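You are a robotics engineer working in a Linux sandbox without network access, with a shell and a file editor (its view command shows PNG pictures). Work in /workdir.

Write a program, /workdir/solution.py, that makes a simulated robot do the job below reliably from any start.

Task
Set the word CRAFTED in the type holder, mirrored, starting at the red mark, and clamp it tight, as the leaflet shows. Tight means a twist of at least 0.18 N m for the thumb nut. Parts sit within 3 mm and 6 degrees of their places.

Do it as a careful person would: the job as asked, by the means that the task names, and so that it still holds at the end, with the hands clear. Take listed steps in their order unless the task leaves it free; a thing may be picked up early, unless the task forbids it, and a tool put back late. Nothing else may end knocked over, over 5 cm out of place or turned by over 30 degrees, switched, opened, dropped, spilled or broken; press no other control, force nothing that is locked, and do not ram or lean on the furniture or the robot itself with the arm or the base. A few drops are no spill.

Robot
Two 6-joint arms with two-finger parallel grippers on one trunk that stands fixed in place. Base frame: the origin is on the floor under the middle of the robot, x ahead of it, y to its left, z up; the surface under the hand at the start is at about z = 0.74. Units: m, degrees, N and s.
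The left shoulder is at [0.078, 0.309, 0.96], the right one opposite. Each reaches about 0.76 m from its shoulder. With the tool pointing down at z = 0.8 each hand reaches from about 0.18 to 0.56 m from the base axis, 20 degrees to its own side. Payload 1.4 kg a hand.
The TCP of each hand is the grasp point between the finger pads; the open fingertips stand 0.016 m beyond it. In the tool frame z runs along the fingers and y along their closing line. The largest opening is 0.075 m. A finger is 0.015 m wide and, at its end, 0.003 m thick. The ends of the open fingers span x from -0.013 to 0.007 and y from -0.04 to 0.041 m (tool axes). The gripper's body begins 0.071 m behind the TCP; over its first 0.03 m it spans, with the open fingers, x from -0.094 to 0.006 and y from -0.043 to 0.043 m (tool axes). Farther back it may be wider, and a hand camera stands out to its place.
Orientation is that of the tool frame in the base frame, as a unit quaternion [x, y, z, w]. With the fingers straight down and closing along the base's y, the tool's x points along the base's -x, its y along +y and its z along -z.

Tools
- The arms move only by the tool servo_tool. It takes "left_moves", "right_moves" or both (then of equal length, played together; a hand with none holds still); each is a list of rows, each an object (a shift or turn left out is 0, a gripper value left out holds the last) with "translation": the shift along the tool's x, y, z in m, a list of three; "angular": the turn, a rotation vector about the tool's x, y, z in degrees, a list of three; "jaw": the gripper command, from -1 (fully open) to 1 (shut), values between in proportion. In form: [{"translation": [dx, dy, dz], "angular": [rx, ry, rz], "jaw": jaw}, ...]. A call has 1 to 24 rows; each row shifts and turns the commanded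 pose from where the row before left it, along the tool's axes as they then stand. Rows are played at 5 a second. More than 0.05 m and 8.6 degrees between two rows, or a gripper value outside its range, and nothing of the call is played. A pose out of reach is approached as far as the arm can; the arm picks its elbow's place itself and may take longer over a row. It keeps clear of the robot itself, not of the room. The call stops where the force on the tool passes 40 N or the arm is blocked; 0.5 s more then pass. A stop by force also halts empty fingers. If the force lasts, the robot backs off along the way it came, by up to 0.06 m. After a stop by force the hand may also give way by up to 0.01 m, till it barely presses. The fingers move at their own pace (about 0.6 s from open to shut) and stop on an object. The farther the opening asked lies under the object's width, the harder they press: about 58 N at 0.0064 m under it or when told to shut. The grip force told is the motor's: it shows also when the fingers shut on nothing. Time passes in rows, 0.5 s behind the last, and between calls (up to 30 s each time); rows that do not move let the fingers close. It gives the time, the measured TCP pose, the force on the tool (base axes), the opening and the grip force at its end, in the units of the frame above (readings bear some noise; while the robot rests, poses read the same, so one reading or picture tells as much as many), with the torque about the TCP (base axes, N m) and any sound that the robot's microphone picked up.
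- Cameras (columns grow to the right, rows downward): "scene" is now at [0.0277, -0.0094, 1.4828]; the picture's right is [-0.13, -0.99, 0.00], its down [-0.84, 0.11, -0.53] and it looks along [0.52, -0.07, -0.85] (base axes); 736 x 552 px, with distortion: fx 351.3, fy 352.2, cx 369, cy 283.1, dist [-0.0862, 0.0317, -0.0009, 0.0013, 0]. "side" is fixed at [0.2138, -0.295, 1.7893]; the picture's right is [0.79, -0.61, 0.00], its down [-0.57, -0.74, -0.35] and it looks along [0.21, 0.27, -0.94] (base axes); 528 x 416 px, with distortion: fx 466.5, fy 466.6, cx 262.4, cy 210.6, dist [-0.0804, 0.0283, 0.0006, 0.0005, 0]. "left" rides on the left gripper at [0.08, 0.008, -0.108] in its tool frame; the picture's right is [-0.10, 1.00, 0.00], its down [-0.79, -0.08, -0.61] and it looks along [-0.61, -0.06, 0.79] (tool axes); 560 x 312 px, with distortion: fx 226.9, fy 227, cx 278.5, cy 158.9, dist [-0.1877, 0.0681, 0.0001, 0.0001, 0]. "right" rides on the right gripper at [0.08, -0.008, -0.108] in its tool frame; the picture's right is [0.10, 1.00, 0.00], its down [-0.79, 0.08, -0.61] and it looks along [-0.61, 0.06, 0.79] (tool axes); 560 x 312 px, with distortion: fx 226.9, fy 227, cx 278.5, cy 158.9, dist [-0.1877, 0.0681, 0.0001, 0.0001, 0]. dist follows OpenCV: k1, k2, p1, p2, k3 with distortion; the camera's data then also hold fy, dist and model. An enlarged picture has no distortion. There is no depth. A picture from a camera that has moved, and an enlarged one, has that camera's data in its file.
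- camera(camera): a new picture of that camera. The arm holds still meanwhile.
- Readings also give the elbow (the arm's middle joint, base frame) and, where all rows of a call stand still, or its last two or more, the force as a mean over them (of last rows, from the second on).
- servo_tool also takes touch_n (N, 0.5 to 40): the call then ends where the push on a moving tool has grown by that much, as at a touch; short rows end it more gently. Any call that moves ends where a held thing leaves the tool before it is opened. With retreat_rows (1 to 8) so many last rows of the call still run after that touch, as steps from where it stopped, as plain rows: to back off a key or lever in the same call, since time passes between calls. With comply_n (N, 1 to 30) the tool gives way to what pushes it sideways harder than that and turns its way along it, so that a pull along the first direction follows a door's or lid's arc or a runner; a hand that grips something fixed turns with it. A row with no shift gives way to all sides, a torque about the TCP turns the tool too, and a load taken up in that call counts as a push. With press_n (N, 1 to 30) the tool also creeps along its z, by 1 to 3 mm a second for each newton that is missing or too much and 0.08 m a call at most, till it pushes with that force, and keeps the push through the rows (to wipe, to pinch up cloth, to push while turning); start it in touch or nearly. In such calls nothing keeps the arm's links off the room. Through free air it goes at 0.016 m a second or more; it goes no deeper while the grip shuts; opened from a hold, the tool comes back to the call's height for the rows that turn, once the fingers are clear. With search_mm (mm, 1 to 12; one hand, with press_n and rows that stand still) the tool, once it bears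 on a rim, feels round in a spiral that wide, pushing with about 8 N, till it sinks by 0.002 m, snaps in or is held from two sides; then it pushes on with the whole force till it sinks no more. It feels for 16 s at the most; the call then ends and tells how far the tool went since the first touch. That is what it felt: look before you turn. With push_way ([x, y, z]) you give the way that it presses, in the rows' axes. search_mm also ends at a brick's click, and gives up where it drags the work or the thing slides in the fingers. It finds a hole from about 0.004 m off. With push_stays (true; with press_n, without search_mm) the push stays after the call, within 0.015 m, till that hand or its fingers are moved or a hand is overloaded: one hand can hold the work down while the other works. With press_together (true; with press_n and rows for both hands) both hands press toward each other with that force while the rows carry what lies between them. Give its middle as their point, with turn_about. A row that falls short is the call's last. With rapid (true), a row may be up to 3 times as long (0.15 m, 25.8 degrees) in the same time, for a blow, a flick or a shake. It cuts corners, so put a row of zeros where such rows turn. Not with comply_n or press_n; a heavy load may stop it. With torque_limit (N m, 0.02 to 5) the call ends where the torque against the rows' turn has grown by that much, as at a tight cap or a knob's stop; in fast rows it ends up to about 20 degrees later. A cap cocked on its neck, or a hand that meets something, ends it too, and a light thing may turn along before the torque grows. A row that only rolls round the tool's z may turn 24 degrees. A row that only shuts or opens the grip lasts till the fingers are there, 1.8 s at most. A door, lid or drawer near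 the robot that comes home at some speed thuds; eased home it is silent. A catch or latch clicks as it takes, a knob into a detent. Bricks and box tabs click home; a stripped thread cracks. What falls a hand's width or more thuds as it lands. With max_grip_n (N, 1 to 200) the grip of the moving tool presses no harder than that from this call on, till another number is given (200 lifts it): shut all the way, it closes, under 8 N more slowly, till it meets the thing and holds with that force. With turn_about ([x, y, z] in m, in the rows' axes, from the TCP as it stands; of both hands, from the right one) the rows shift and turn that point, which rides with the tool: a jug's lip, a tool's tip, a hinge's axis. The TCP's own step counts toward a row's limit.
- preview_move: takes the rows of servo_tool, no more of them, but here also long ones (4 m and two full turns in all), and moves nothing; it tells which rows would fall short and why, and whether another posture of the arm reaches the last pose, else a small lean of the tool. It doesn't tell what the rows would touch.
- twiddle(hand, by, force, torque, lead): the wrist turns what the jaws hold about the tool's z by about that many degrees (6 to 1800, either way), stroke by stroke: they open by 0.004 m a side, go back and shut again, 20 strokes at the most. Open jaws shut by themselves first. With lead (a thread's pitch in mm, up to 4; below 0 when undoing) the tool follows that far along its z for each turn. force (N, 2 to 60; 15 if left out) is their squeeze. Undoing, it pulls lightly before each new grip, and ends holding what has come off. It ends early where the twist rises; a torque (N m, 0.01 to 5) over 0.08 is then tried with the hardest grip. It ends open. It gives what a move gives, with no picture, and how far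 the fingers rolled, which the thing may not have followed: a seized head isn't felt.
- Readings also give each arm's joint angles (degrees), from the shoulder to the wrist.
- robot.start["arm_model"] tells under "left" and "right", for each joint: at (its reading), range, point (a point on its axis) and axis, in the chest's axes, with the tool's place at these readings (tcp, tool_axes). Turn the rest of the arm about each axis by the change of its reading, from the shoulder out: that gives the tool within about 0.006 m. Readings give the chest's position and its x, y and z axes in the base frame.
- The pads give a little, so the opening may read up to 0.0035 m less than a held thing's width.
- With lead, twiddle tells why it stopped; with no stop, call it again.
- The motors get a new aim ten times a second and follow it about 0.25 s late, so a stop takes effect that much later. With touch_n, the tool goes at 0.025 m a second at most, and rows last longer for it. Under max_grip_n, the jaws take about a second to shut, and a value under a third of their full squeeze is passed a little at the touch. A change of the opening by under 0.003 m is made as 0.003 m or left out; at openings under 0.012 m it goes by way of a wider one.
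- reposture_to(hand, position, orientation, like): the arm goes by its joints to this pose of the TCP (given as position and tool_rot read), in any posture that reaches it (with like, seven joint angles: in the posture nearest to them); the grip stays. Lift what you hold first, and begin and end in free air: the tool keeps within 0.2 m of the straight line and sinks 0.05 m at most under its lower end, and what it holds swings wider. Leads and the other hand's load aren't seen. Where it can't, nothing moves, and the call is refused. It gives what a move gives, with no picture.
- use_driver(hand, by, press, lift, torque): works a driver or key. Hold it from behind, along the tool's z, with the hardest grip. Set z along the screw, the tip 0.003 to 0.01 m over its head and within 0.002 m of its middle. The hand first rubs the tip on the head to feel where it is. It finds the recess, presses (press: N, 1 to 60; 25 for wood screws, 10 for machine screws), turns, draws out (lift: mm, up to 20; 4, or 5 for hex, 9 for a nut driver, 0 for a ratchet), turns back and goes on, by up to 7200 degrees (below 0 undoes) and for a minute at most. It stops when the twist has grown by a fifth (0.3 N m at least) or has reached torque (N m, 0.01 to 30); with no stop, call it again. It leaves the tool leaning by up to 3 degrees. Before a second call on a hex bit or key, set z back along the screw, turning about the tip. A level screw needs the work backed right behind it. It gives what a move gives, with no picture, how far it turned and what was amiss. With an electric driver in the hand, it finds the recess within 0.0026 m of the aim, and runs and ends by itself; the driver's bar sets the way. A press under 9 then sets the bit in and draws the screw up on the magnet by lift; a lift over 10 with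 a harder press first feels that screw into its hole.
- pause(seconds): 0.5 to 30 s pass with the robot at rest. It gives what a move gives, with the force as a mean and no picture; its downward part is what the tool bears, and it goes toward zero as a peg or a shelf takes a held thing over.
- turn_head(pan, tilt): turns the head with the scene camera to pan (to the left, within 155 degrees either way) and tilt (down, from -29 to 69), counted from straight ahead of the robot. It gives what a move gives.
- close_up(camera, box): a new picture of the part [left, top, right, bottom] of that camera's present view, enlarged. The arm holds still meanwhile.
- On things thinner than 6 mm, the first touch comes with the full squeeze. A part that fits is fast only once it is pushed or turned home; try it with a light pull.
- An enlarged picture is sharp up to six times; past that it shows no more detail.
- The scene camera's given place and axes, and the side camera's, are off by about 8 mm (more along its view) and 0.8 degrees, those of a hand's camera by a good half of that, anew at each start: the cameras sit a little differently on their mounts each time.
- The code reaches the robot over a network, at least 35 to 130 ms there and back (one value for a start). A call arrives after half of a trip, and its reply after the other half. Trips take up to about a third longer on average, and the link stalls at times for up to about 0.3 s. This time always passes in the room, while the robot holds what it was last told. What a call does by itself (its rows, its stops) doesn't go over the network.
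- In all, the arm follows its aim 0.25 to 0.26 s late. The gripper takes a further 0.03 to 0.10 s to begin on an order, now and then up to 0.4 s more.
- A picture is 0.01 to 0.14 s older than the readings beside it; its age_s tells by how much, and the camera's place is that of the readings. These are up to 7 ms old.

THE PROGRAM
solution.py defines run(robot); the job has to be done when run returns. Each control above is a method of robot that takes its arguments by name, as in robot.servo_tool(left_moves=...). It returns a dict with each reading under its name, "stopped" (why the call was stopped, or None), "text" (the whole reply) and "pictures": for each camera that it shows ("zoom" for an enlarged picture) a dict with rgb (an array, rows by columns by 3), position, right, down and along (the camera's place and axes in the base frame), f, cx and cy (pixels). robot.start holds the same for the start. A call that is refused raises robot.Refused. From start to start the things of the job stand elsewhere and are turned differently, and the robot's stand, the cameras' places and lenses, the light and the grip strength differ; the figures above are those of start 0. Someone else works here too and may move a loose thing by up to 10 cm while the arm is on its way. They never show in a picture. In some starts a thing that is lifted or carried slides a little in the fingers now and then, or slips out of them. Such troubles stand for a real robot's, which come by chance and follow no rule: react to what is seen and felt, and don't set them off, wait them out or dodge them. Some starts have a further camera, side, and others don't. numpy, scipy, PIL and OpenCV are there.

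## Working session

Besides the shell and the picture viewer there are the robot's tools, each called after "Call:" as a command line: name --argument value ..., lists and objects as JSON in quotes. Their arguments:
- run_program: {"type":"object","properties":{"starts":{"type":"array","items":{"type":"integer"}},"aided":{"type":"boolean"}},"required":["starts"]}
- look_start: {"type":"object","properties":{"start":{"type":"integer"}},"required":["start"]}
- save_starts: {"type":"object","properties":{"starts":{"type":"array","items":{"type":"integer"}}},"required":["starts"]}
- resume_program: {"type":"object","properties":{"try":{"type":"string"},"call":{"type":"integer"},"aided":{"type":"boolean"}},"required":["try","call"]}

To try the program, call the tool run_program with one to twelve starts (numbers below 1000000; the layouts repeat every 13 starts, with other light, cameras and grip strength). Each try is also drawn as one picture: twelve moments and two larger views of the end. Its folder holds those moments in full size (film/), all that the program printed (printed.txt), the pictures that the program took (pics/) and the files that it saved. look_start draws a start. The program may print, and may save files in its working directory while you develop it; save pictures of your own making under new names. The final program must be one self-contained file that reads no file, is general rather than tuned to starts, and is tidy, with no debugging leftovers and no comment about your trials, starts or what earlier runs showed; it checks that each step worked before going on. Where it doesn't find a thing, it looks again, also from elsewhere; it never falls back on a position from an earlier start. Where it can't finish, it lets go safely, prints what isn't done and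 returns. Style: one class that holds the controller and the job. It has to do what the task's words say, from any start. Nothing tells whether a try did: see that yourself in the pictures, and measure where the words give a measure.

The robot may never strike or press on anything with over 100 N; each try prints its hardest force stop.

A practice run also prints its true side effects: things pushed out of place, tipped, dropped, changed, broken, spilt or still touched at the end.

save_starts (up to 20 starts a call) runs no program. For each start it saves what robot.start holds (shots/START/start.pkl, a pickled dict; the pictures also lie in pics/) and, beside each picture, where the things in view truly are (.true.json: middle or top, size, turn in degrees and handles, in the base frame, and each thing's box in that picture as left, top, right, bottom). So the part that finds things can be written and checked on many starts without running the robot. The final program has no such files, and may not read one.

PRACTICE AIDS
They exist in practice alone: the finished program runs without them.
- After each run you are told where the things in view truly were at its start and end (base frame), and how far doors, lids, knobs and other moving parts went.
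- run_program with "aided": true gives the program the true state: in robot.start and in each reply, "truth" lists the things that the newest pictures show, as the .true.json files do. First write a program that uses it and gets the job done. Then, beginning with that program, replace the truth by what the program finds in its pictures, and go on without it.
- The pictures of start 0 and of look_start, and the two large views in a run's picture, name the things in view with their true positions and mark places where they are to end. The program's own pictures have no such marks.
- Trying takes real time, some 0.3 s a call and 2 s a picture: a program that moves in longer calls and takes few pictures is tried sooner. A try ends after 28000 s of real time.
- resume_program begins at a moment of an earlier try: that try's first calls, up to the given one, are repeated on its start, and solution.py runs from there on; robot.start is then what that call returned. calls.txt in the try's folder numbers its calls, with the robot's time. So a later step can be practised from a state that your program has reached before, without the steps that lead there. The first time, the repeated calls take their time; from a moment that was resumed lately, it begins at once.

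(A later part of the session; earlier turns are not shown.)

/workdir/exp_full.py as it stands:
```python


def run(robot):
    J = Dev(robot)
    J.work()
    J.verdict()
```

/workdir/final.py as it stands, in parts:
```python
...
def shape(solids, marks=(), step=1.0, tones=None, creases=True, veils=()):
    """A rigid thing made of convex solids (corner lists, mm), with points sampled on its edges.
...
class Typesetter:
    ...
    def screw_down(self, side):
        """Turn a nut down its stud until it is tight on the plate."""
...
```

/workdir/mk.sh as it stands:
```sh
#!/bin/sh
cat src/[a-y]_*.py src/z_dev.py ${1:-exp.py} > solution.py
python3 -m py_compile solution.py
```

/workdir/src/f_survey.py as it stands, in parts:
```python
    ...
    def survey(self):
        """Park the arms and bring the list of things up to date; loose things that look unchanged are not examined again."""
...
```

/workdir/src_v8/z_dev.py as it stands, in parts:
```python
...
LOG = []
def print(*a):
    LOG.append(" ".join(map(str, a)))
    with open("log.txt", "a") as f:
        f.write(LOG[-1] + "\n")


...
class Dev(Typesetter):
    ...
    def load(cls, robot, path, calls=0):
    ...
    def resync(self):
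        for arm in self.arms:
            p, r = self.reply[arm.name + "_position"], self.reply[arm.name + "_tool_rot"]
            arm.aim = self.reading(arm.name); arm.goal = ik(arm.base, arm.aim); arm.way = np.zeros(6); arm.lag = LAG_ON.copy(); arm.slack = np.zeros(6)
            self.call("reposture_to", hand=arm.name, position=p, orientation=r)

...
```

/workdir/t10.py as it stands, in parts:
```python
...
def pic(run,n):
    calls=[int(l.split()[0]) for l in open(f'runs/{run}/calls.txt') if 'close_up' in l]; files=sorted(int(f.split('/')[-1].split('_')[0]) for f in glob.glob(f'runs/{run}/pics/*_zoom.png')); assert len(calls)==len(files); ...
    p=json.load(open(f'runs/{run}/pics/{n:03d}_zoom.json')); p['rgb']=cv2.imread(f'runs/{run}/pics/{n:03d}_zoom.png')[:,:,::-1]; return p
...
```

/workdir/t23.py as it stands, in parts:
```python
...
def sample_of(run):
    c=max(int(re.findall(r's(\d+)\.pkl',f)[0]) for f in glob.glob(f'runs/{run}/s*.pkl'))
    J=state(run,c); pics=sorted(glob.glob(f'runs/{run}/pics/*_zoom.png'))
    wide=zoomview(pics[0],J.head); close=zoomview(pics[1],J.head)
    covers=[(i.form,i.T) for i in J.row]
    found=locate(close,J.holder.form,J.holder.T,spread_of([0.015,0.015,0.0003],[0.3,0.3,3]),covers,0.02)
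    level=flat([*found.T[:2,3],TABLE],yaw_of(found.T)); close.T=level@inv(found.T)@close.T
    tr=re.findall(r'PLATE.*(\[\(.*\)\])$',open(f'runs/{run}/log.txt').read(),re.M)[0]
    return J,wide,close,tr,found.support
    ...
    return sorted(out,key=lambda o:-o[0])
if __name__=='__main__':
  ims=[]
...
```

View /workdir/m.png

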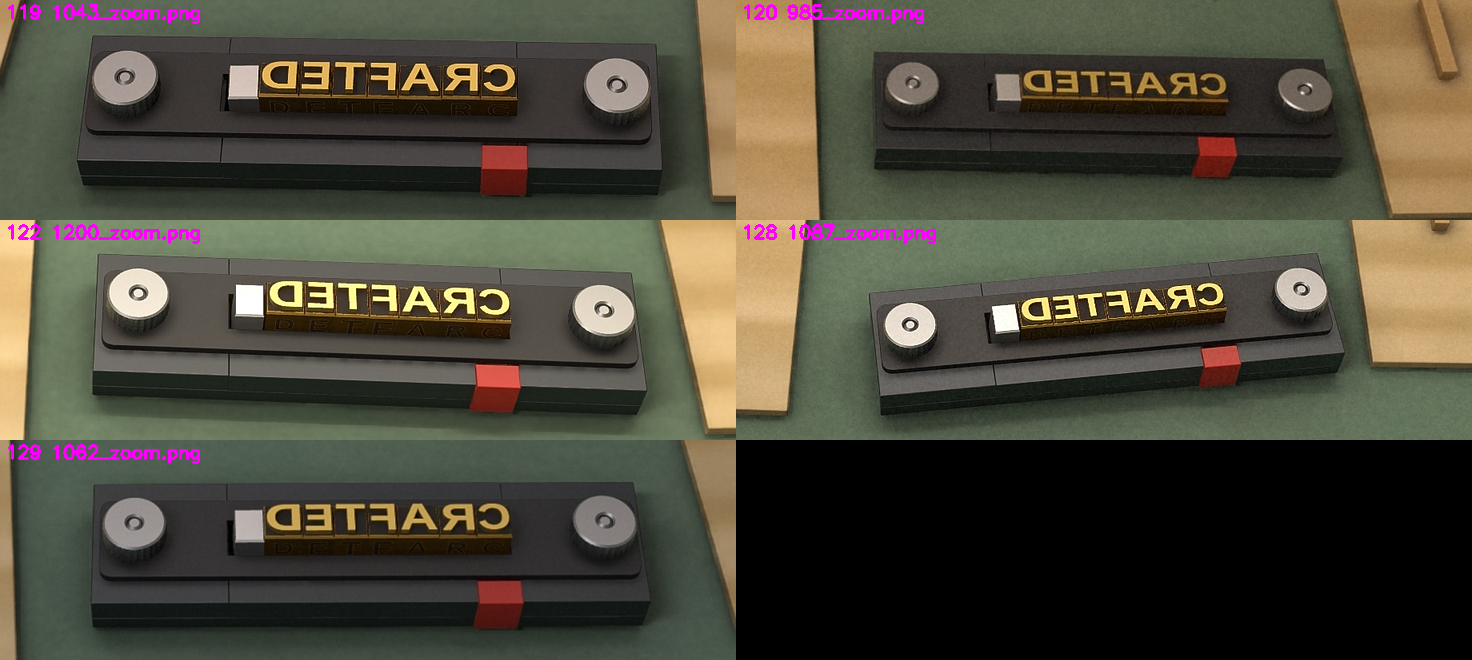

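```bash
cd /workdir; ls runs/066_start118/pics | sed 's/^[0-9]*_//' | sort | uniq -c; ls runs/066_start118/pics | sort -n | sed -n '1,40p' | tr '\n' ' '; grep -v "servo_tool$\|close_up$" runs/066_start118/calls.txt | head -80 | tr '\n' ';'; echo; cat $(ls runs/066_start118/pics/*_zoom.json | head -1); cat lg.sh; cat dev.py | head -40
```

```text
      1 left.json
      1 left.png
      1 right.json
      1 right.png
      2 scene.json
      2 scene.png
      1 side.json
      1 side.png
    250 zoom.json
    250 zoom.png
000_left.json 000_left.png 000_right.json 000_right.png 000_scene.json 000_scene.png 000_side.json 000_side.png 007_scene.json 007_scene.png 008_zoom.json 008_zoom.png 009_zoom.json 009_zoom.png 010_zoom.json 010_zoom.png 011_zoom.json 011_zoom.png 012_zoom.json 012_zoom.png 013_zoom.json 013_zoom.png 014_zoom.json 014_zoom.png 015_zoom.json 015_zoom.png 019_zoom.json 019_zoom.png 021_zoom.json 021_zoom.png 024_zoom.json 024_zoom.png 028_zoom.json 028_zoom.png 032_zoom.json 032_zoom.png 039_zoom.json 039_zoom.png 041_zoom.json 041_zoom.png 2 2.7 s reposture_to;4 7.6 s reposture_to;5 8.9 s turn_head;6 9.1 s camera;29 43.9 s reposture_to;44 73.7 s reposture_to;69 129.4 s reposture_to;98 185.6 s reposture_to;110 213.0 s reposture_to;141 270.2 s reposture_to;176 343.2 s reposture_to;247 527.6 s reposture_to;279 603.8 s reposture_to;314 679.2 s reposture_to;336 727.0 s reposture_to;379 828.8 s reposture_to;419 927.0 s reposture_to;448 983.6 s reposture_to;541 1204.6 s reposture_to;574 1269.7 s reposture_to;612 1368.0 s reposture_to;639 1434.7 s reposture_to;670 1522.3 s reposture_to;852 1853.4 s reposture_to;1094 2277.8 s reposture_to;1116 2322.2 s reposture_to;
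{"position": [0.031, 0.0001, 1.4857], "right": [0.0002, -1.0, 0.0], "down": [-0.8286, -0.0002, -0.5598], "along": [0.5598, 0.0001, -0.8286], "f": 400.8, "cx": 369.5, "cy": 260.2, "age_s": 0.029}#!/bin/sh
# lg.sh run_start [pattern-to-drop]
grep -v "EXTRA close_up" runs/$1/log.txt | sed 's/out of reach, approached as far as the arm can/OOR/; s/EXTRA servo_tool//' | grep -v "${2:- face }" | cut -c1-${W:-190}
import sys,pickle,glob,json,time
exec(compile(''.join(open(f).read() for f in sorted(glob.glob('/workdir/src/[a-y]_*.py'))),'/workdir/all.py','exec'))
open('/workdir/all.py','w').write(''.join(open(f).read() for f in sorted(glob.glob('/workdir/src/[a-y]_*.py'))))
from plot import grid,plot
np.set_printoptions(precision=4,suppress=True,linewidth=170)
def draw(view,parts,T,covers=(),im=None,col=(255,0,255),z=1):
    if im is None: im=cv2.resize(view.rgb[:,:,::-1].astype(np.uint8),None,fx=z,fy=z,interpolation=cv2.INTER_CUBIC).copy()
    for form,place in parts:
        idx=visible_edges(view,form,T@place,covers)
        for p in project(view,apply(T@place,form.points[idx])):
            cv2.circle(im,(int(((p[0]+.5)*z-.5)*16),int(((p[1]+.5)*z-.5)*16)),10,col,-1,cv2.LINE_AA,4)
    return im
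def shapefit(make,par,groups,iters=4,reach=3):
    """groups: list of dict(views,T,covers,prior,spread,kw)"""
    from scipy.spatial import cKDTree
    keys=list(par)
    for it in range(iters):
        A=np.eye(len(keys))*0.5;bb=np.zeros(len(keys))
        for g in groups:
            kw=g.get('kw',{})
            form=make(**par,**kw)
            kws=g.get('kws',[kw]*len(g['views']))
            r=refine([(v,[(make(**par,**k),np.eye(4))]) for v,k in zip(g['views'],kws)],g['T'],g['T'],g['spread'],g.get('covers',()),reaches=(4,3,2,2)); g['T']=T=r.T; g['support']=r.support
            Js=[];o=[];w=[]
            for view,kw in zip(g['views'],kws):
                form=make(**par,**kw)
                D=[]
                for k in keys:
                    f2=make(**{**par,k:par[k]+0.01},**kw)
                    d,i=cKDTree(np.c_[f2.points,np.abs(f2.tangents)*1e-4]).query(np.c_[form.points,np.abs(form.tangents)*1e-4])
                    dd=(f2.points[i]-form.points)/0.01; dd[d>5e-5]=0; D.append(dd)
                D=np.array(D)
                idx=visible_edges(view,form,T,g.get('covers',()))
                if not len(idx): continue
                world,pix,nor=edge_pixels(view,T,form.points[idx],form.tangents[idx])
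                off,cl=edge_offsets(view,pix,nor,reach)
                depth=apply(inv(view.T),world)[:,2:]
                pull=np.c_[nor*view.f,-((pix-view.centre)*nor).sum(1)]/depth@view.T[:3,:3].T
                Js.append(np.c_[pull,np.cross(world-T[:3,3],pull),np.einsum('kni,ni->nk',D[:,idx]@T[:3,:3].T,pull)]);o.append(off);w.append(cl/(1+(off/(0.4*reach))**2))
            J=np.concatenate(Js);o=np.concatenate(o);w=np.concatenate(w)
```

```bash
cd /workdir; cat > tl.py <<'E'
import sys, glob, json, cv2, numpy as np
def timeline(run):
    calls=[l.split() for l in open(f'runs/{run}/calls.txt') if l.split()[-1]=='close_up']
    pics=sorted(glob.glob(f'runs/{run}/pics/*_zoom.png'), key=lambda f:int(f.split('/')[-1].split('_')[0]))
    assert len(calls)==len(pics),(len(calls),len(pics))
    return [(int(c[0]),float(c[1]),p,json.load(open(p[:-4]+'.json'))) for c,p in zip(calls,pics)]
if __name__=='__main__':
    run,a,b=sys.argv[1],int(sys.argv[2]),int(sys.argv[3]); cols=int(sys.argv[4]) if len(sys.argv)>4 else 4
    w=1500//cols; h=w*312//560; ims=[]
    for n,t,p,j in timeline(run):
        if a<=n<=b:
            im=cv2.imread(p)
            if im.shape[1]==736: im=im[71:481]
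            im=cv2.resize(im,(w,h),interpolation=cv2.INTER_AREA); cv2.putText(im,f'{n} t{t:.0f}',(3,14),0,0.5,(255,0,255),2); ims.append(im)
    while len(ims)%cols: ims.append(ims[0]*0)
    cv2.imwrite('m.png',np.vstack([np.hstack(ims[i:i+cols]) for i in range(0,len(ims),cols)])); print(len(ims))
E
python3 tl.py 066_start118 448 575 4
```

```text
32
```

View /workdir/m.png

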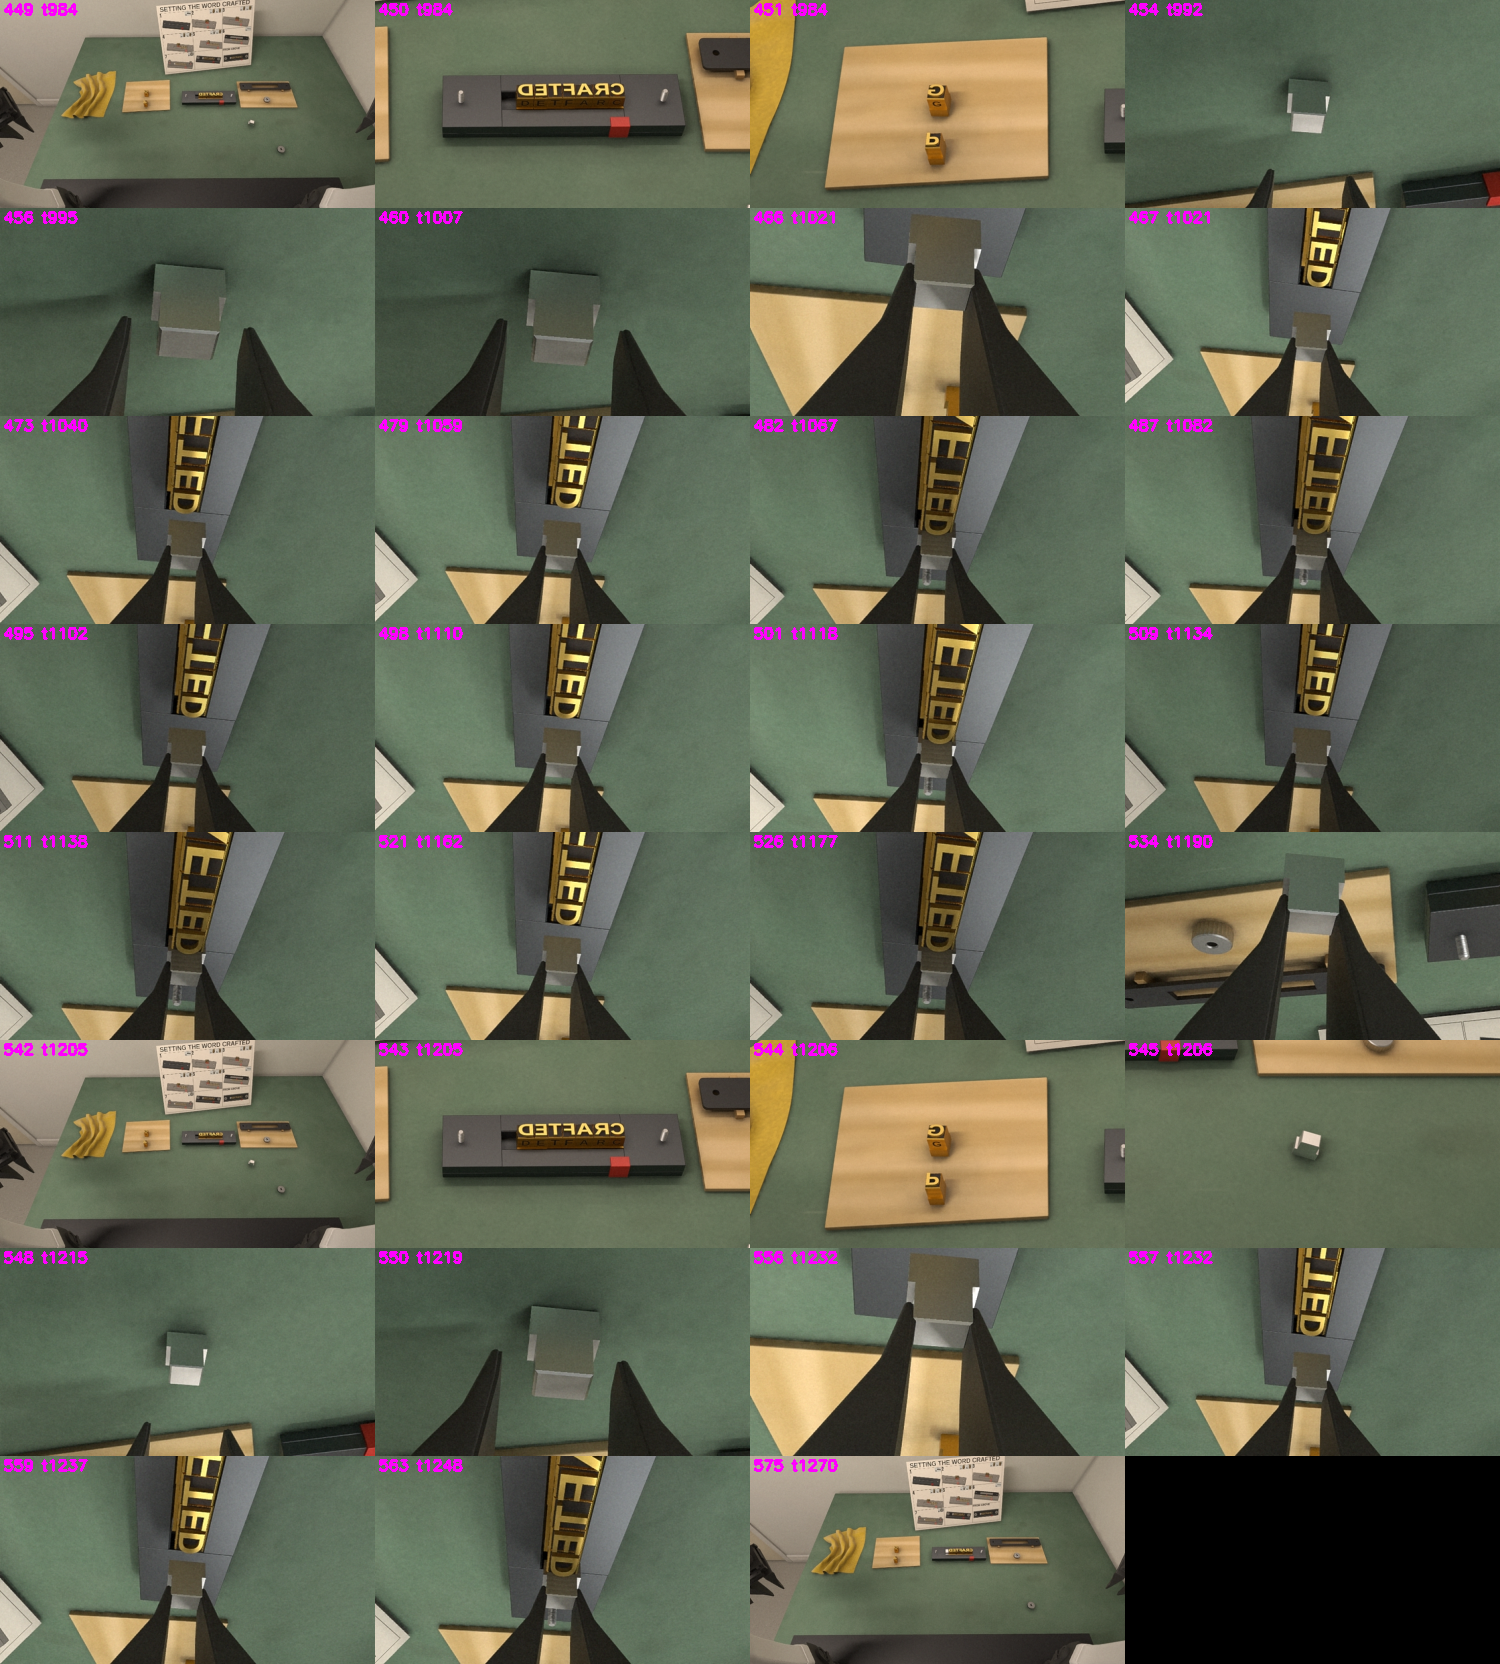

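```bash
cd /workdir; ./mk.sh exp_full.py && echo built
```

```text
built
```

Call:
run_program --starts '[118,123,124]'

```text
start 118: the program ran to its end; ended at 2155 s after 1023 calls; force stops 0; side effects: none; picture: runs/067_start118/film.png
truly, at the start (base frame, m): type holder middle [0.515, -0.08, 0.758], turned -90.0 degrees; brass letter c middle [0.551, 0.249, 0.761], turned -28.0 degrees; brass letter r middle [0.746, 0.23, 0.755], turned 95.0 degrees; brass letter a middle [0.39, 0.152, 0.755], turned 16.0 degrees; brass letter f middle [0.588, 0.027, 0.755], turned -92.0 degrees; brass letter t middle [0.506, 0.111, 0.761], turned 32.0 degrees; brass letter e middle [0.472, 0.274, 0.761], turned -179.0 degrees; brass letter d middle [0.676, 0.186, 0.755], turned -99.0 degrees; blank spacer middle [0.393, -0.243, 0.752], turned 161.0 degrees; clamp plate middle [0.574, -0.335, 0.756], turned -90.0 degrees; thumb nut middle [0.504, -0.329, 0.751], turned 90.0 degrees; thumb nut middle [0.286, -0.336, 0.745], turned -81.0 degrees; yellow duster middle [0.541, 0.434, 0.75], its own corners [[0.682, 0.357, 0.741], [0.616, 0.542, 0.741], [0.437, 0.536, 0.743], [0.431, 0.36, 0.741]], 58% lying open; clamp plate board middle [0.539, -0.335, 0.747], turned -90.0 degrees; brass letter p middle [0.482, 0.187, 0.761], turned 92.0 degrees; brass letter g middle [0.535, 0.189, 0.761], turned -91.0 degrees
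truly, at the end (base frame, m): type holder middle [0.515, -0.08, 0.758], turned -90.0 degrees; brass letter c middle [0.516, -0.131, 0.765], turned -90.0 degrees; brass letter r middle [0.516, -0.116, 0.765], turned -90.0 degrees; brass letter a middle [0.516, -0.1, 0.765], turned -90.0 degrees; brass letter f middle [0.516, -0.085, 0.765], turned -90.0 degrees; brass letter t middle [0.516, -0.072, 0.765], turned -90.0 degrees; brass letter e middle [0.516, -0.059, 0.765], turned -90.0 degrees; brass letter d middle [0.516, -0.044, 0.765], turned -90.0 degrees; blank spacer middle [0.516, -0.029, 0.762], turned -89.0 degrees; clamp plate middle [0.516, -0.079, 0.764], turned 90.0 degrees; thumb nut middle [0.516, -0.177, 0.771], turned 97.0 degrees; thumb nut middle [0.516, 0.017, 0.771], turned 40.0 degrees; yellow duster middle [0.541, 0.434, 0.75], its own corners [[0.682, 0.357, 0.741], [0.616, 0.542, 0.741], [0.437, 0.536, 0.743], [0.431, 0.36, 0.741]], 58% lying open; clamp plate board middle [0.539, -0.335, 0.747], turned -90.0 degrees; brass letter p middle [0.483, 0.186, 0.761], turned 92.0 degrees; brass letter g middle [0.535, 0.189, 0.761], turned -91.0 degrees
cpu 286; setbacks 0:  []

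start 123: the program ran to its end; ended at 2269 s after 1035 calls; force stops 0; side effects: none; picture: runs/067_start123/film.png
truly, at the start (base frame, m): type holder middle [0.519, -0.082, 0.758], turned -92.0 degrees; brass letter c middle [0.563, 0.3, 0.761], turned 112.0 degrees; brass letter r middle [0.661, 0.253, 0.755], turned -94.0 degrees; brass letter a middle [0.474, 0.161, 0.761], turned 75.0 degrees; brass letter f middle [0.66, 0.039, 0.755], turned -86.0 degrees; brass letter t middle [0.514, 0.072, 0.747], turned -155.0 degrees; brass letter e middle [0.475, 0.239, 0.761], turned -8.0 degrees; brass letter d middle [0.727, 0.156, 0.755], turned 89.0 degrees; blank spacer middle [0.647, -0.258, 0.752], turned -128.0 degrees; clamp plate middle [0.575, -0.335, 0.756], turned -90.0 degrees; thumb nut middle [0.505, -0.33, 0.751], turned 90.0 degrees; thumb nut middle [0.448, -0.133, 0.745], turned 18.0 degrees; clamp plate board middle [0.54, -0.335, 0.747], turned -90.0 degrees; yellow duster middle [0.541, 0.434, 0.75], its own corners [[0.682, 0.357, 0.741], [0.617, 0.542, 0.741], [0.438, 0.536, 0.743], [0.431, 0.359, 0.741]], 58% lying open; brass letter p middle [0.493, 0.195, 0.761], turned 93.0 degrees; brass letter g middle [0.546, 0.199, 0.761], turned -90.0 degrees
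truly, at the end (base frame, m): type holder middle [0.519, -0.082, 0.758], turned -92.0 degrees; brass letter c middle [0.518, -0.133, 0.765], turned -92.0 degrees; brass letter r middle [0.518, -0.118, 0.765], turned -92.0 degrees; brass letter a middle [0.519, -0.102, 0.765], turned -92.0 degrees; brass letter f middle [0.52, -0.087, 0.765], turned -92.0 degrees; brass letter t middle [0.52, -0.074, 0.765], turned -92.0 degrees; brass letter e middle [0.521, -0.061, 0.765], turned -92.0 degrees; brass letter d middle [0.522, -0.047, 0.765], turned -92.0 degrees; blank spacer middle [0.522, -0.032, 0.763], turned -93.0 degrees; clamp plate middle [0.52, -0.083, 0.764], turned 88.0 degrees; thumb nut middle [0.524, 0.015, 0.771], turned 18.0 degrees; thumb nut middle [0.516, -0.179, 0.771], turned -77.0 degrees; yellow duster middle [0.541, 0.434, 0.75], its own corners [[0.682, 0.357, 0.741], [0.617, 0.542, 0.741], [0.438, 0.536, 0.743], [0.431, 0.359, 0.741]], 58% lying open; clamp plate board middle [0.54, -0.335, 0.747], turned -90.0 degrees; brass letter p middle [0.494, 0.195, 0.761], turned 93.0 degrees
cpu 374; setbacks 0:  []

start 124: the program ran to its end; ended at 2130 s after 1018 calls; force stops 0; side effects: none; picture: runs/067_start124/film.png
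truly, at the start (base frame, m): type holder middle [0.515, -0.08, 0.758], turned -90.0 degrees; brass letter c middle [0.528, 0.25, 0.761], turned -97.0 degrees; brass letter r middle [0.655, 0.205, 0.755], turned -101.0 degrees; brass letter a middle [0.437, 0.16, 0.761], turned -122.0 degrees; brass letter f middle [0.651, 0.059, 0.755], turned 175.0 degrees; brass letter t middle [0.514, 0.057, 0.749], turned -174.0 degrees; brass letter e middle [0.476, 0.261, 0.761], turned -106.0 degrees; brass letter d middle [0.719, 0.174, 0.755], turned 164.0 degrees; blank spacer middle [0.668, -0.253, 0.752], turned -176.0 degrees; clamp plate middle [0.572, -0.346, 0.756], turned -92.0 degrees; thumb nut middle [0.502, -0.339, 0.751], turned 88.0 degrees; thumb nut middle [0.412, -0.198, 0.745], turned -27.0 degrees; clamp plate board middle [0.537, -0.345, 0.747], turned -92.0 degrees; yellow duster middle [0.541, 0.434, 0.75], its own corners [[0.682, 0.357, 0.741], [0.617, 0.542, 0.741], [0.438, 0.536, 0.743], [0.431, 0.359, 0.741]], 58% lying open; brass letter p middle [0.464, 0.2, 0.761], turned 77.0 degrees; brass letter g middle [0.516, 0.189, 0.761], turned -106.0 degrees
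truly, at the end (base frame, m): type holder middle [0.515, -0.08, 0.758], turned -90.0 degrees; brass letter c middle [0.516, -0.131, 0.765], turned -90.0 degrees; brass letter r middle [0.516, -0.116, 0.765], turned -90.0 degrees; brass letter a middle [0.516, -0.1, 0.765], turned -90.0 degrees; brass letter f middle [0.516, -0.085, 0.765], turned -90.0 degrees; brass letter t middle [0.516, -0.072, 0.765], turned -90.0 degrees; brass letter e middle [0.516, -0.059, 0.765], turned -90.0 degrees; brass letter d middle [0.516, -0.044, 0.765], turned -90.0 degrees; blank spacer middle [0.516, -0.03, 0.763], turned -90.0 degrees; clamp plate middle [0.516, -0.079, 0.764], turned 90.0 degrees; thumb nut middle [0.516, 0.017, 0.771], turned 21.0 degrees; thumb nut middle [0.516, -0.177, 0.771], turned -127.0 degrees; yellow duster middle [0.541, 0.434, 0.75], its own corners [[0.682, 0.357, 0.741], [0.617, 0.542, 0.741], [0.438, 0.536, 0.743], [0.431, 0.359, 0.741]], 58% lying open; clamp plate board middle [0.541, -0.345, 0.747], turned -92.0 degrees; brass letter p middle [0.464, 0.2, 0.761], turned 77.0 degrees
cpu 286; setbacks 0:  []
```

```bash
cd /workdir; cp final_v2.py solution.py; cmp solution.py runs/066_start118/solution.py && echo "solution.py = tested final"; for s in 118 123 124; do echo "== $s"; W=170 ./lg.sh 067_start$s | grep -i "spacer\|lowered\|wriggled\| stroke " | grep -v "nut lowered" | tail -n 32; done
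```

```text
solution.py = tested final
== 118
[244 t513] lowered -0.0008
[296 t617] lowered -0.0031
[376 t806] lowered -0.0005
[385 t819] row spacer 0.3 -1.7 -0.9
[386 t819] advance spacer upright right direct [11.0, 24.0, 127.0, 9.0, -9.0, 27.0]
[392 t835] take spacer [0.5 0.7 3.2]
[394 t839] take spacer [0.8 0.6 0.4]
[406 t868] line_up spacer [-0.4  0.9 36.   0.5  0.2 -0.1]
[409 t876] line_up spacer [-0.7  0.4 12.  -0.5  0.2  0. ]
[410 t879] lowered 0.0106
[413 t883] lowered again 0.0105
[417 t892] line_up spacer [ 1.8 -0.5 33.6  0.1 -0.1 -0.3]
[421 t904] line_up spacer [-0.7 -0.3 33.3 -0.1 -0.   0. ]
[426 t919] line_up spacer [-0.5 -1.  13.5 -0.6  0.3  0.3]
[431 t935] line_up spacer [ 0.3  0.8 15.3 -0.1  0.   0. ]
[432 t938] lowered 0.0092
[435 t942] lowered again -0.0005
[444 t956] row spacer 0.64 -1.6 0.1
[469 t1024] wriggled [-0.4 -0.4 -0.2 -1.   0.4 -0.1]
[639 t1428] stroke 0.07 27.4977
[672 t1465] stroke 0.08 26.8337
[702 t1500] stroke 0.04 26.2698
[715 t1516] stroke 0.32 26.2828
[812 t1828] stroke 0.07 27.5795
[838 t1862] stroke 0.06 26.9976
[864 t1897] stroke 0.08 26.8956
[892 t1934] stroke 0.09 26.6004
[921 t1981] stroke 0.08 26.2476
[951 t2018] stroke 0.1 25.5996
[987 t2082] stroke 0.1 25.2722
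[996 t2098] stroke 0.3 25.224
[1015 t2140] stroke 0.31 25.8158
== 123
[92 t178] lowered 0.0009
[138 t263] lowered 0.0114
[145 t281] lowered 0.0001
[198 t392] lowered 0.0003
[260 t539] lowered 0.0001
[354 t760] lowered -0.0005
[379 t805] lowered -0.001
[427 t901] lowered -0.0001
[436 t914] row spacer 0.4 -3.4 -1.3
[436 t914] advance spacer upright right direct [-2.0, 70.0, 46.0, 38.0, 32.0, -46.0]
[442 t930] take spacer [-0.3 -0.5  0.2]
[451 t946] line_up spacer [-0.9  0.8 33.9  0.2  0.2  0.1]
[453 t950] line_up spacer [ 0.4 -0.2 14.7 -0.2  0.  -0.1]
[454 t953] lowered -0.0002
[463 t965] row spacer 0.7 -0.5 -0.6
[493 t1050] wriggled [ 0.2 -0.5 -1.9 -0.9  0.2  0.1]
[667 t1452] stroke 0.07 27.4599
[698 t1485] stroke 0.06 26.9319
[712 t1502] stroke 0.3 26.7658
[836 t1933] stroke 0.06 27.4644
[872 t2004] stroke 0.12 26.9604
[899 t2045] stroke 0.06 26.7568
[931 t2103] stroke 0.09 26.3478
[963 t2141] stroke 0.11 25.8686
[996 t2196] stroke 0.14 25.3439
[1008 t2214] stroke 0.3 25.4366
[1028 t2256] stroke 0.32 26.4797
== 124
[84 t155] lowered -0.0012
[141 t276] lowered 0.0006
[172 t342] lowered -0.0008
[234 t484] lowered -0.0001
[307 t647] lowered -0.0001
[364 t772] lowered -0.0022
[415 t884] lowered -0.0009
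[424 t897] row spacer 0.41 -1.6 -1.3
[424 t897] advance spacer upright right direct [3.0, 73.0, 38.0, 37.0, 3.0, 1.0]
[430 t913] take spacer [-1.1 -0.4 -0.2]
[439 t933] line_up spacer [-0.9  0.7 34.8  0.5 -0.1  0.1]
[446 t958] line_up spacer [ 0.5 -0.3 16.2 -0.1  0.  -0.1]
[447 t965] lowered -0.0002
[456 t978] row spacer 0.68 -0.6 -0.2
[487 t1073] wriggled [-0.5 -0.1 -1.4 -1.6 -1.3 -0.3]
[669 t1537] stroke 0.07 27.5221
[701 t1572] stroke 0.12 26.858
[714 t1587] stroke 0.39 26.657
[829 t1871] stroke 0.09 28.1173
[852 t1899] stroke 0.06 27.8745
[877 t1925] stroke 0.11 27.289
[903 t1964] stroke 0.06 26.8292
[928 t1994] stroke 0.07 26.6592
[952 t2020] stroke 0.09 26.2079
[975 t2045] stroke 0.07 25.9159
[991 t2065] stroke 0.36 25.6161
[1010 t2116] stroke 0.34 26.7096
```

```bash
cd /workdir; python3 - <<'E'
import glob,re
for f in sorted(glob.glob('runs/0[3-6]*/log.txt')):
    L=open(f).read().split('\n'); out=[]; on=False
    for l in L:
        if 'advance spacer' in l and 'direct' in l: on=True; out.append('| '+l.split()[5][0])
        elif 'advance' in l: on=False
        elif on and 'lowered' in l: out.append(('a' if 'again' in l else '')+str(round(float(l.split()[-1])*1e3,1)))
    if out: print(f[5:-8],' '.join(out))
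E
```

```text
033_start30 | r | l -0.5
033_start32 | r | r
033_start33 | r | r 11.4 -0.4
033_start34 | l | l 0.6
033_start35 | r | l 0.7
034_start32 | r 0.2
037_start36 | r 10.2 0.0
037_start37 | l | l 0.7
037_start38 | r -0.3
037_start39 | r -0.3 | l 0.8
037_start40 | r 0.2
037_start41 | l -0.6
037_start42 | r -0.3
041_start37 | l -0.2
042_start18 | r -0.1
043_start37 | l | l 0.6
044_start37 | l 12.0 a1.3
045_start43 | r 11.1 a10.8 -0.3
045_start44 | r 12.5 a1.4
045_start45 | r 10.7 a0.3
045_start46 | r 11.7 a11.2 11.1 a10.8 0.4
045_start47 | l 0.3
045_start48 | l 1.0
045_start49 | r 10.3 a9.9 -0.9
045_start50 | l -0.2
061_start106 | l 0.5
061_start107 | r 0.8
061_start108 | r 1.0
061_start109 | r -0.1
061_start110 | r 11.0 a10.6 -0.0
061_start111 | r 10.2 a10.5 -0.2
061_start112 | l 0.5
061_start113 | l -1.7
061_start114 | r -0.4
061_start115 | l 5.6 a2.4
061_start116 | r 11.2 a-0.3
061_start117 | r 11.6 a11.1 11.3 a11.4 0.3
065_start47 | l -0.3
067_start118 | r 10.6 a10.5 9.2 a-0.5
067_start123 | r -0.2
067_start124 | r -0.2
```

```bash
cd /workdir; sed -n 120,205p src/z_dev.py; ls runs/067_start118/s*.pkl | tr '\n' ' '; W=200 ./lg.sh 067_start118 | grep "advance nut\|twists" | tail -n 18; tail -n 3 runs/066_start118/calls.txt
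```

```text
    def dump(self, name="state.pkl"):
        d = {k: v for k, v in self.__dict__.items() if k not in ("robot", "reply", "efforts", "overview")}
        v = self.overview
        d["overview"] = v and (dict(rgb=v.rgb.astype(np.uint8), f=v.f, cx=v.centre[0], cy=v.centre[1]), v.T)
        pickle.dump(d, open(name, "wb"))

    def zoom(self, *a):
        view = super().zoom(*a)
        view.call = self.calls
        return view

    def verdict(self):
        self.head_view(OVERVIEW, 1.3)
        h = [t for t in self.truth if t["name"] == "type holder"]
        out = []
        for t in self.truth * bool(h):
            p = apply(inv(flat([*h[0]["centre"][:2], TABLE], h[0]["yaw"])), t["centre"]) / MM
            if abs(p[0]) < 125 and abs(p[1]) < 35 and t is not h[0]:
                out.append(f"{t['name'].split()[-1]}({p[0]:.0f},{p[1]:.0f},{p[2]:.0f})")
        self.note("end", " ".join(out))
        troubles = [l[18:-1] for l in LOG if l.startswith("Looking again")]
        builtins.print(f"cpu {time.process_time():.0f}; setbacks {len(troubles)}: " + "; ".join(f"{t} x{troubles.count(t)}" for t in dict.fromkeys(troubles))[:400], [l for l in LOG if l.startswith("Not done")])

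    @classmethod
    def load(cls, robot, path, calls=0):
        J = cls.__new__(cls)
        J.__dict__.update(pickle.load(open("/workdir/runs/" + path, "rb")))
        J.robot, J.reply = robot, robot.start
        J.overview = J.overview and view_of(*J.overview)
        for k, v in Typesetter(Record(start=pickle.load(open("/workdir/shots/0/start.pkl", "rb")))).__dict__.items():
            J.__dict__.setdefault(k, v)
        for item in J.obstacles():
            item.floor = FLOORS[0]
        if "t" not in J.reply:
            J.call("pause", seconds=0.5)
        return J

    def resync(self):
        for arm in self.arms:
            p, r = self.reply[arm.name + "_position"], self.reply[arm.name + "_tool_rot"]
            arm.aim = self.reading(arm.name); arm.goal = ik(arm.base, arm.aim); arm.way = np.zeros(6); arm.lag = LAG_ON.copy(); arm.slack = np.zeros(6)
            self.call("reposture_to", hand=arm.name, position=p, orientation=r)

    def tell(self, tag, arm):
        r = self.reply
        lines = [l for l in r["text"].split("\n") if not l.startswith(("left_", "right_", "chest", "head", "t:", "truth")) and "allow a turn" not in l]
        self.note(tag, (self.tool(arm)[:3, 3] * 1e3).round(1), r[arm.name + "_ft_force"], r[arm.name + "_torque"], arm.opening, arm.read.round(1).tolist(), " | ".join(lines)[:420])

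    def peek(self, names, tag="peek", point=None):
        v = self.head_view(self.holder.T[:3, 3] if point is None else point, 5.5)
        self.snap(tag, v, [])
        self.note([(t["name"], t["centre"], t.get("yaw"), t.get("tilt")) for t in self.truth if any(n in t["name"] for n in names) and apart(t["centre"], self.holder.T) < 0.15])

    def follow(self, arm, path, jaw=None, **options):
        before = arm.read
        r = super().follow(arm, path, jaw, **options)
        with open("moves.pkl", "ab") as f:
            pickle.dump(dict(arm=arm.name, before=before, path=np.array(path), way=arm.way, lag=arm.lag, read=arm.read, held=arm.held and arm.held.name,
                             by=sys._getframe(2).f_code.co_name), f)
        return r


def records(path):
    with open("/workdir/runs/" + path, "rb") as f:
        while True:
            try:
                yield pickle.load(f)
            except EOFError:
                return


def revive(J, run, call, item):
    """The state in the middle of a move with a held thing, from the logs."""
    J.call("pause", seconds=0.5)
    m = min(records(run + "/moves.pkl"), key=lambda m: np.abs(m["read"] - next(a for a in J.arms if a.name == m["arm"]).read).max() + 99 * (m["held"] is None))
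    arm = next(a for a in J.arms if a.name == m["arm"])
    arm.goal, arm.way, arm.lag, arm.parked = m["path"][-1], m["way"], m["lag"], False
    arm.aim = fk(arm.base, arm.goal + arm.way * np.where(arm.way == APPROACH, arm.lag, LAG_BACK))
    arm.slack, arm.looked_from = -APPROACH * PLAY, arm.read
    d = [d for d in records(run + "/looks.pkl") if d["call"] == call and d["by"] == "look_at_held"][-1]
    tool = d["viewT"] @ inv(arm.eye)
    arm.error[9:] = 0
    arm.error[9:] = gap(J.tool(arm), tool)
    arm.held, arm.hold, arm.hold_known = item, inv(tool) @ d["T"], True
    return arm
runs/067_start118/s1001.pkl runs/067_start118/s1022.pkl runs/067_start118/s105.pkl runs/067_start118/s134.pkl runs/067_start118/s14.pkl runs/067_start118/s171.pkl runs/067_start118/s217.pkl runs/067_start118/s255.pkl runs/067_start118/s280.pkl runs/067_start118/s306.pkl runs/067_start118/s342.pkl runs/067_start118/s386.pkl runs/067_start118/s444.pkl runs/067_start118/s477.pkl runs/067_start118/s509.pkl runs/067_start118/s539.pkl runs/067_start118/s721.pkl runs/067_start118/s76.pkl [477 t1036] advance nut upright right direct [-4.0, 48.0, 85.0, 44.0, -14.0, 84.0]
[509 t1112] advance nut upright right direct [-5.0, 16.0, 145.0, 22.0, -19.0, 100.0]
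[635 t1420] twists 0.06 [0.07, 0.02, 0.01, 0.02, 0.05, 0.03, 0.0, 0.04, 0.05, 0.01, 0.07, 0.04, 0.03, 0.01, 0.06, 0.03, 0.02, 0.03, 0.03, 0.01, 0.05, -0.01, 0.01, 0.0]
[667 t1456] twists 0.06 [0.01, 0.08, 0.04, 0.01, 0.04, 0.01, 0.02, 0.03, 0.03, 0.06, 0.01, 0.0, 0.06, 0.06, 0.02, 0.03, 0.08, 0.02, -0.01, 0.01, 0.04, 0.02, -0.01, 0.05, 0.02, 0.04]
[698 t1491] twists 0.08 [-0.02, 0.0, 0.03, 0.04, 0.01, 0.01, 0.03, 0.02, -0.02, 0.0, 0.02, 0.04, 0.03, 0.01, 0.03, 0.02, -0.01, 0.04, -0.01, -0.01, -0.01, -0.02, -0.01, -0.01]
[711 t1510] twists 0.06 [0.01, 0.01, 0.01, 0.06, 0.15, 0.2, 0.32]
[806 t1811] twists 0.08 [0.02, 0.03, 0.03, 0.01, 0.03, 0.03, 0.04, 0.03, 0.03, 0.06, 0.05, 0.05, 0.05, 0.04, -0.01, 0.07, 0.0, 0.04, 0.06, 0.03]
[834 t1854] twists 0.09 [0.01, 0.06, -0.01, 0.05, 0.04, 0.03, 0.03, 0.05, 0.0, 0.02, 0.06, 0.0, 0.03, 0.06, 0.03, 0.02, -0.01, 0.0, 0.03, 0.01]
[860 t1889] twists 0.07 [0.08, 0.02, 0.05, 0.04, 0.04, 0.06, 0.06, 0.06, 0.05, 0.08, 0.08, 0.06, 0.07, 0.04, 0.08, 0.05, 0.05, 0.04, 0.06, 0.06]
[888 t1925] twists 0.06 [0.07, 0.08, 0.04, 0.05, 0.03, 0.07, 0.05, 0.02, 0.06, 0.05, 0.06, 0.05, 0.07, 0.09, 0.08, 0.06, 0.05, 0.01, 0.07, 0.07, 0.05, 0.04]
[914 t1960] twists 0.07 [0.03, 0.03, 0.03, 0.06, 0.03, 0.07, 0.08, 0.05, 0.02, 0.07, 0.04, 0.05, 0.05, 0.04, 0.08, 0.05, 0.08, 0.01, 0.05, 0.04]
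[947 t2010] twists 0.06 [0.06, 0.05, 0.09, 0.06, 0.04, 0.03, 0.08, 0.07, 0.05, 0.08, 0.07, 0.08, 0.02, 0.09, 0.06, 0.07, 0.04, 0.1, 0.06, 0.08, 0.06, 0.04, 0.05, 0.07]
[977 t2047] twists 0.06 [0.05, 0.08, 0.06, 0.08, 0.02, 0.04, 0.05, 0.07, 0.02, 0.03, 0.05, 0.08, 0.06, 0.1, 0.08, 0.08, 0.06, 0.07, 0.03, 0.09, 0.02, 0.06, 0.07, 0.09]
[992 t2094] twists 0.07 [0.14, 0.23, 0.3]
[1011 t2136] twists 0.06 [0.31]
1117 2322.3 s close_up
1118 2322.6 s close_up
1119 2323.0 s close_up
```

```bash
cd /workdir; cat > exp_tight.py <<'E'


def run(robot):
    J = Dev.load(robot, "067_start118/s1022.pkl")
    J.calls = 0
    J.resync()
    J.overview = None
    J.survey()
    for side in (1, -1):
        J.tight = [side]
        J.screw_down(side)
        J.survey()
    builtins.print(*[l for l in LOG if "twists" in l or "heights" in l or " stroke " in l], sep="\n")
E
./mk.sh exp_tight.py && echo ok
```

```text
ok
```

Call:
resume_program --try "066_start118" --call 1119

```text
start 118: the program ran to its end; ended at 2406 s after 45 calls; force stops 1, the hardest at 40 N; side effects: none; picture: runs/068_start118/film.png
truly, at the start (base frame, m): type holder middle [0.515, -0.08, 0.758], turned -90.0 degrees; brass letter c middle [0.551, 0.249, 0.761], turned -28.0 degrees; brass letter r middle [0.746, 0.23, 0.755], turned 95.0 degrees; brass letter a middle [0.39, 0.152, 0.755], turned 16.0 degrees; brass letter f middle [0.588, 0.027, 0.755], turned -92.0 degrees; brass letter t middle [0.506, 0.111, 0.761], turned 32.0 degrees; brass letter e middle [0.472, 0.274, 0.761], turned -179.0 degrees; brass letter d middle [0.676, 0.186, 0.755], turned -99.0 degrees; blank spacer middle [0.393, -0.243, 0.752], turned 161.0 degrees; clamp plate middle [0.574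, -0.335, 0.756], turned -90.0 degrees; thumb nut middle [0.504, -0.329, 0.751], turned 90.0 degrees; thumb nut middle [0.286, -0.336, 0.745], turned -81.0 degrees; yellow duster middle [0.541, 0.434, 0.75], its own corners [[0.682, 0.357, 0.741], [0.616, 0.542, 0.741], [0.437, 0.536, 0.743], [0.431, 0.36, 0.741]], 58% lying open; clamp plate board middle [0.539, -0.335, 0.747], turned -90.0 degrees; brass letter p middle [0.482, 0.187, 0.761], turned 92.0 degrees; brass letter g middle [0.535, 0.189, 0.761], turned -91.0 degrees
truly, at the end (base frame, m): type holder middle [0.515, -0.08, 0.758], turned -90.0 degrees; brass letter c middle [0.516, -0.131, 0.765], turned -90.0 degrees; brass letter r middle [0.516, -0.116, 0.765], turned -90.0 degrees; brass letter a middle [0.516, -0.1, 0.765], turned -90.0 degrees; brass letter f middle [0.516, -0.085, 0.765], turned -90.0 degrees; brass letter t middle [0.516, -0.072, 0.765], turned -90.0 degrees; brass letter e middle [0.516, -0.059, 0.765], turned -90.0 degrees; brass letter d middle [0.516, -0.044, 0.765], turned -90.0 degrees; blank spacer middle [0.516, -0.029, 0.763], turned -89.0 degrees; clamp plate middle [0.516, -0.079, 0.764], turned 90.0 degrees; thumb nut middle [0.516, -0.177, 0.771], turned -10.0 degrees; thumb nut middle [0.516, 0.017, 0.771], turned 40.0 degrees; yellow duster middle [0.541, 0.434, 0.75], its own corners [[0.682, 0.357, 0.741], [0.616, 0.542, 0.741], [0.437, 0.536, 0.743], [0.431, 0.36, 0.741]], 58% lying open; clamp plate board middle [0.539, -0.335, 0.747], turned -90.0 degrees; brass letter p middle [0.483, 0.187, 0.761], turned 92.0 degrees; brass letter g middle [0.536, 0.189, 0.761], turned -91.0 degrees
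[13 t2348] heights [25.7]
[16 t2354] twists 0.06 [0.46]
[20 t2358] stroke 0.46 25.6958
[32 t2388] heights [25.1]
[36 t2394] twists 0.06 [0.25, 0.37]
[40 t2399] stroke 0.37 24.9391
```

```bash
cd /workdir; cp final_v2.py solution.py
```

```text
(no output)
```

```bash
cd /workdir; python3 - <<'E'
import glob,re
rows=[]
for f in sorted(glob.glob('runs/04[4-9]*/log.txt')+glob.glob('runs/06*/log.txt')):
    L=open(f).read().split('\n'); on=False; last=None
    for l in L:
        if 'advance spacer' in l and 'direct' in l: on=True; arm=l.split()[5][0]; q=l[l.index('direct')+7:]
        elif 'advance' in l: on=False
        elif on and 'line_up spacer' in l: last=[float(v) for v in l[l.rindex('[')+1:-1].split()]
        elif on and 'lowered again' in l: rows[-1][-1]='slid in' if float(l.split()[-1])<0.004 else 'STUCK'
        elif on and 'lowered' in l: rows.append([arm,last[0],last[1],last[2],last[5],f[5:-8],q,'in' if float(l.split()[-1])<0.004 else '?'])
for r in sorted(rows): print(*r)
E
```

```text
l -1.0 -0.2 15.9 -0.0 045_start48 [-49.0, 49.0, 84.0, 49.0, 25.0, -91.0] in
l -0.6 -0.5 16.3 0.2 065_start47 [-39.0, 23.0, 130.0, 17.0, -21.0, 65.0] in
l -0.6 0.1 16.2 0.0 061_start112 [-35.0, 39.0, 102.0, 36.0, -23.0, 84.0] in
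l -0.6 0.7 14.5 0.1 045_start50 [-23.0, 68.0, 47.0, 50.0, -26.0, 63.0] in
l -0.2 -0.2 12.9 -0.1 061_start115 [-23.0, 68.0, 46.0, 50.0, -26.0, 63.0] slid in
l -0.2 0.7 15.3 -0.0 045_start47 [-53.0, 67.0, 50.0, 47.0, 33.0, -63.0] in
l -0.1 0.8 15.2 0.0 044_start37 [-23.0, 69.0, 45.0, 51.0, -26.0, 64.0] slid in
l 0.3 -0.1 13.6 0.1 061_start113 [-37.0, 31.0, 118.0, 7.0, -18.0, 38.0] in
l 0.6 -0.0 14.1 -0.2 061_start106 [-31.0, 39.0, 101.0, 42.0, -24.0, 96.0] in
r -0.7 0.4 12.0 0.0 067_start118 [11.0, 24.0, 127.0, 9.0, -9.0, 27.0] STUCK
r -0.6 0.2 15.3 -0.1 045_start49 [-1.0, 66.0, 51.0, 36.0, 12.0, -25.0] STUCK
r -0.6 0.6 16.3 0.1 061_start117 [-10.0, 69.0, 45.0, 35.0, 6.0, -9.0] STUCK
r -0.6 0.9 17.3 0.2 061_start110 [-2.0, 70.0, 47.0, 37.0, 32.0, -47.0] in
r -0.5 0.1 14.3 0.1 061_start116 [24.0, 33.0, 114.0, 14.0, -1.0, 13.0] slid in
r -0.5 0.2 14.8 -0.1 045_start46 [3.0, 71.0, 43.0, 34.0, 3.0, 1.0] in
r -0.5 0.5 14.9 -0.0 061_start111 [3.0, 66.0, 55.0, 22.0, 3.0, 1.0] STUCK
r -0.3 0.9 15.9 0.2 061_start107 [26.0, 34.0, 110.0, 28.0, 15.0, -66.0] in
r -0.2 -0.8 14.2 -0.3 045_start49 [-1.0, 66.0, 51.0, 36.0, 12.0, -25.0] in
r -0.2 0.1 13.3 0.0 045_start43 [0.0, 67.0, 58.0, 7.0, -7.0, 9.0] STUCK
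r -0.2 0.7 15.8 -0.0 061_start117 [-10.0, 69.0, 45.0, 35.0, 6.0, -9.0] in
r -0.1 -0.6 14.5 -0.0 045_start44 [59.0, 58.0, 65.0, 39.0, -10.0, 31.0] slid in
r -0.1 0.9 15.8 0.0 061_start109 [56.0, 58.0, 64.0, 39.0, -9.0, 27.0] in
r 0.0 -0.1 14.3 -0.1 061_start111 [3.0, 66.0, 55.0, 22.0, 3.0, 1.0] in
r 0.0 0.1 15.6 -0.1 045_start43 [0.0, 67.0, 58.0, 7.0, -7.0, 9.0] in
r 0.0 0.8 16.8 -0.3 061_start110 [-2.0, 70.0, 47.0, 37.0, 32.0, -47.0] STUCK
r 0.1 -0.2 14.7 -0.0 045_start46 [3.0, 71.0, 43.0, 34.0, 3.0, 1.0] STUCK
r 0.1 0.1 16.0 0.0 045_start46 [3.0, 71.0, 43.0, 34.0, 3.0, 1.0] STUCK
r 0.2 -0.8 14.6 0.1 061_start117 [-10.0, 69.0, 45.0, 35.0, 6.0, -9.0] STUCK
r 0.3 0.8 15.3 0.0 067_start118 [11.0, 24.0, 127.0, 9.0, -9.0, 27.0] slid in
r 0.4 -0.2 14.7 -0.1 067_start123 [-2.0, 70.0, 46.0, 38.0, 32.0, -46.0] in
r 0.5 -0.3 16.2 -0.1 067_start124 [3.0, 73.0, 38.0, 37.0, 3.0, 1.0] in
r 0.6 0.0 15.4 0.1 061_start114 [-1.0, 65.0, 52.0, 36.0, 12.0, -24.0] in
r 0.8 0.4 16.9 -0.2 061_start108 [0.0, 67.0, 57.0, 8.0, -6.0, 9.0] in
r 1.2 -0.5 13.7 -0.3 045_start45 [-2.0, 69.0, 49.0, 36.0, 32.0, -46.0] slid in
```

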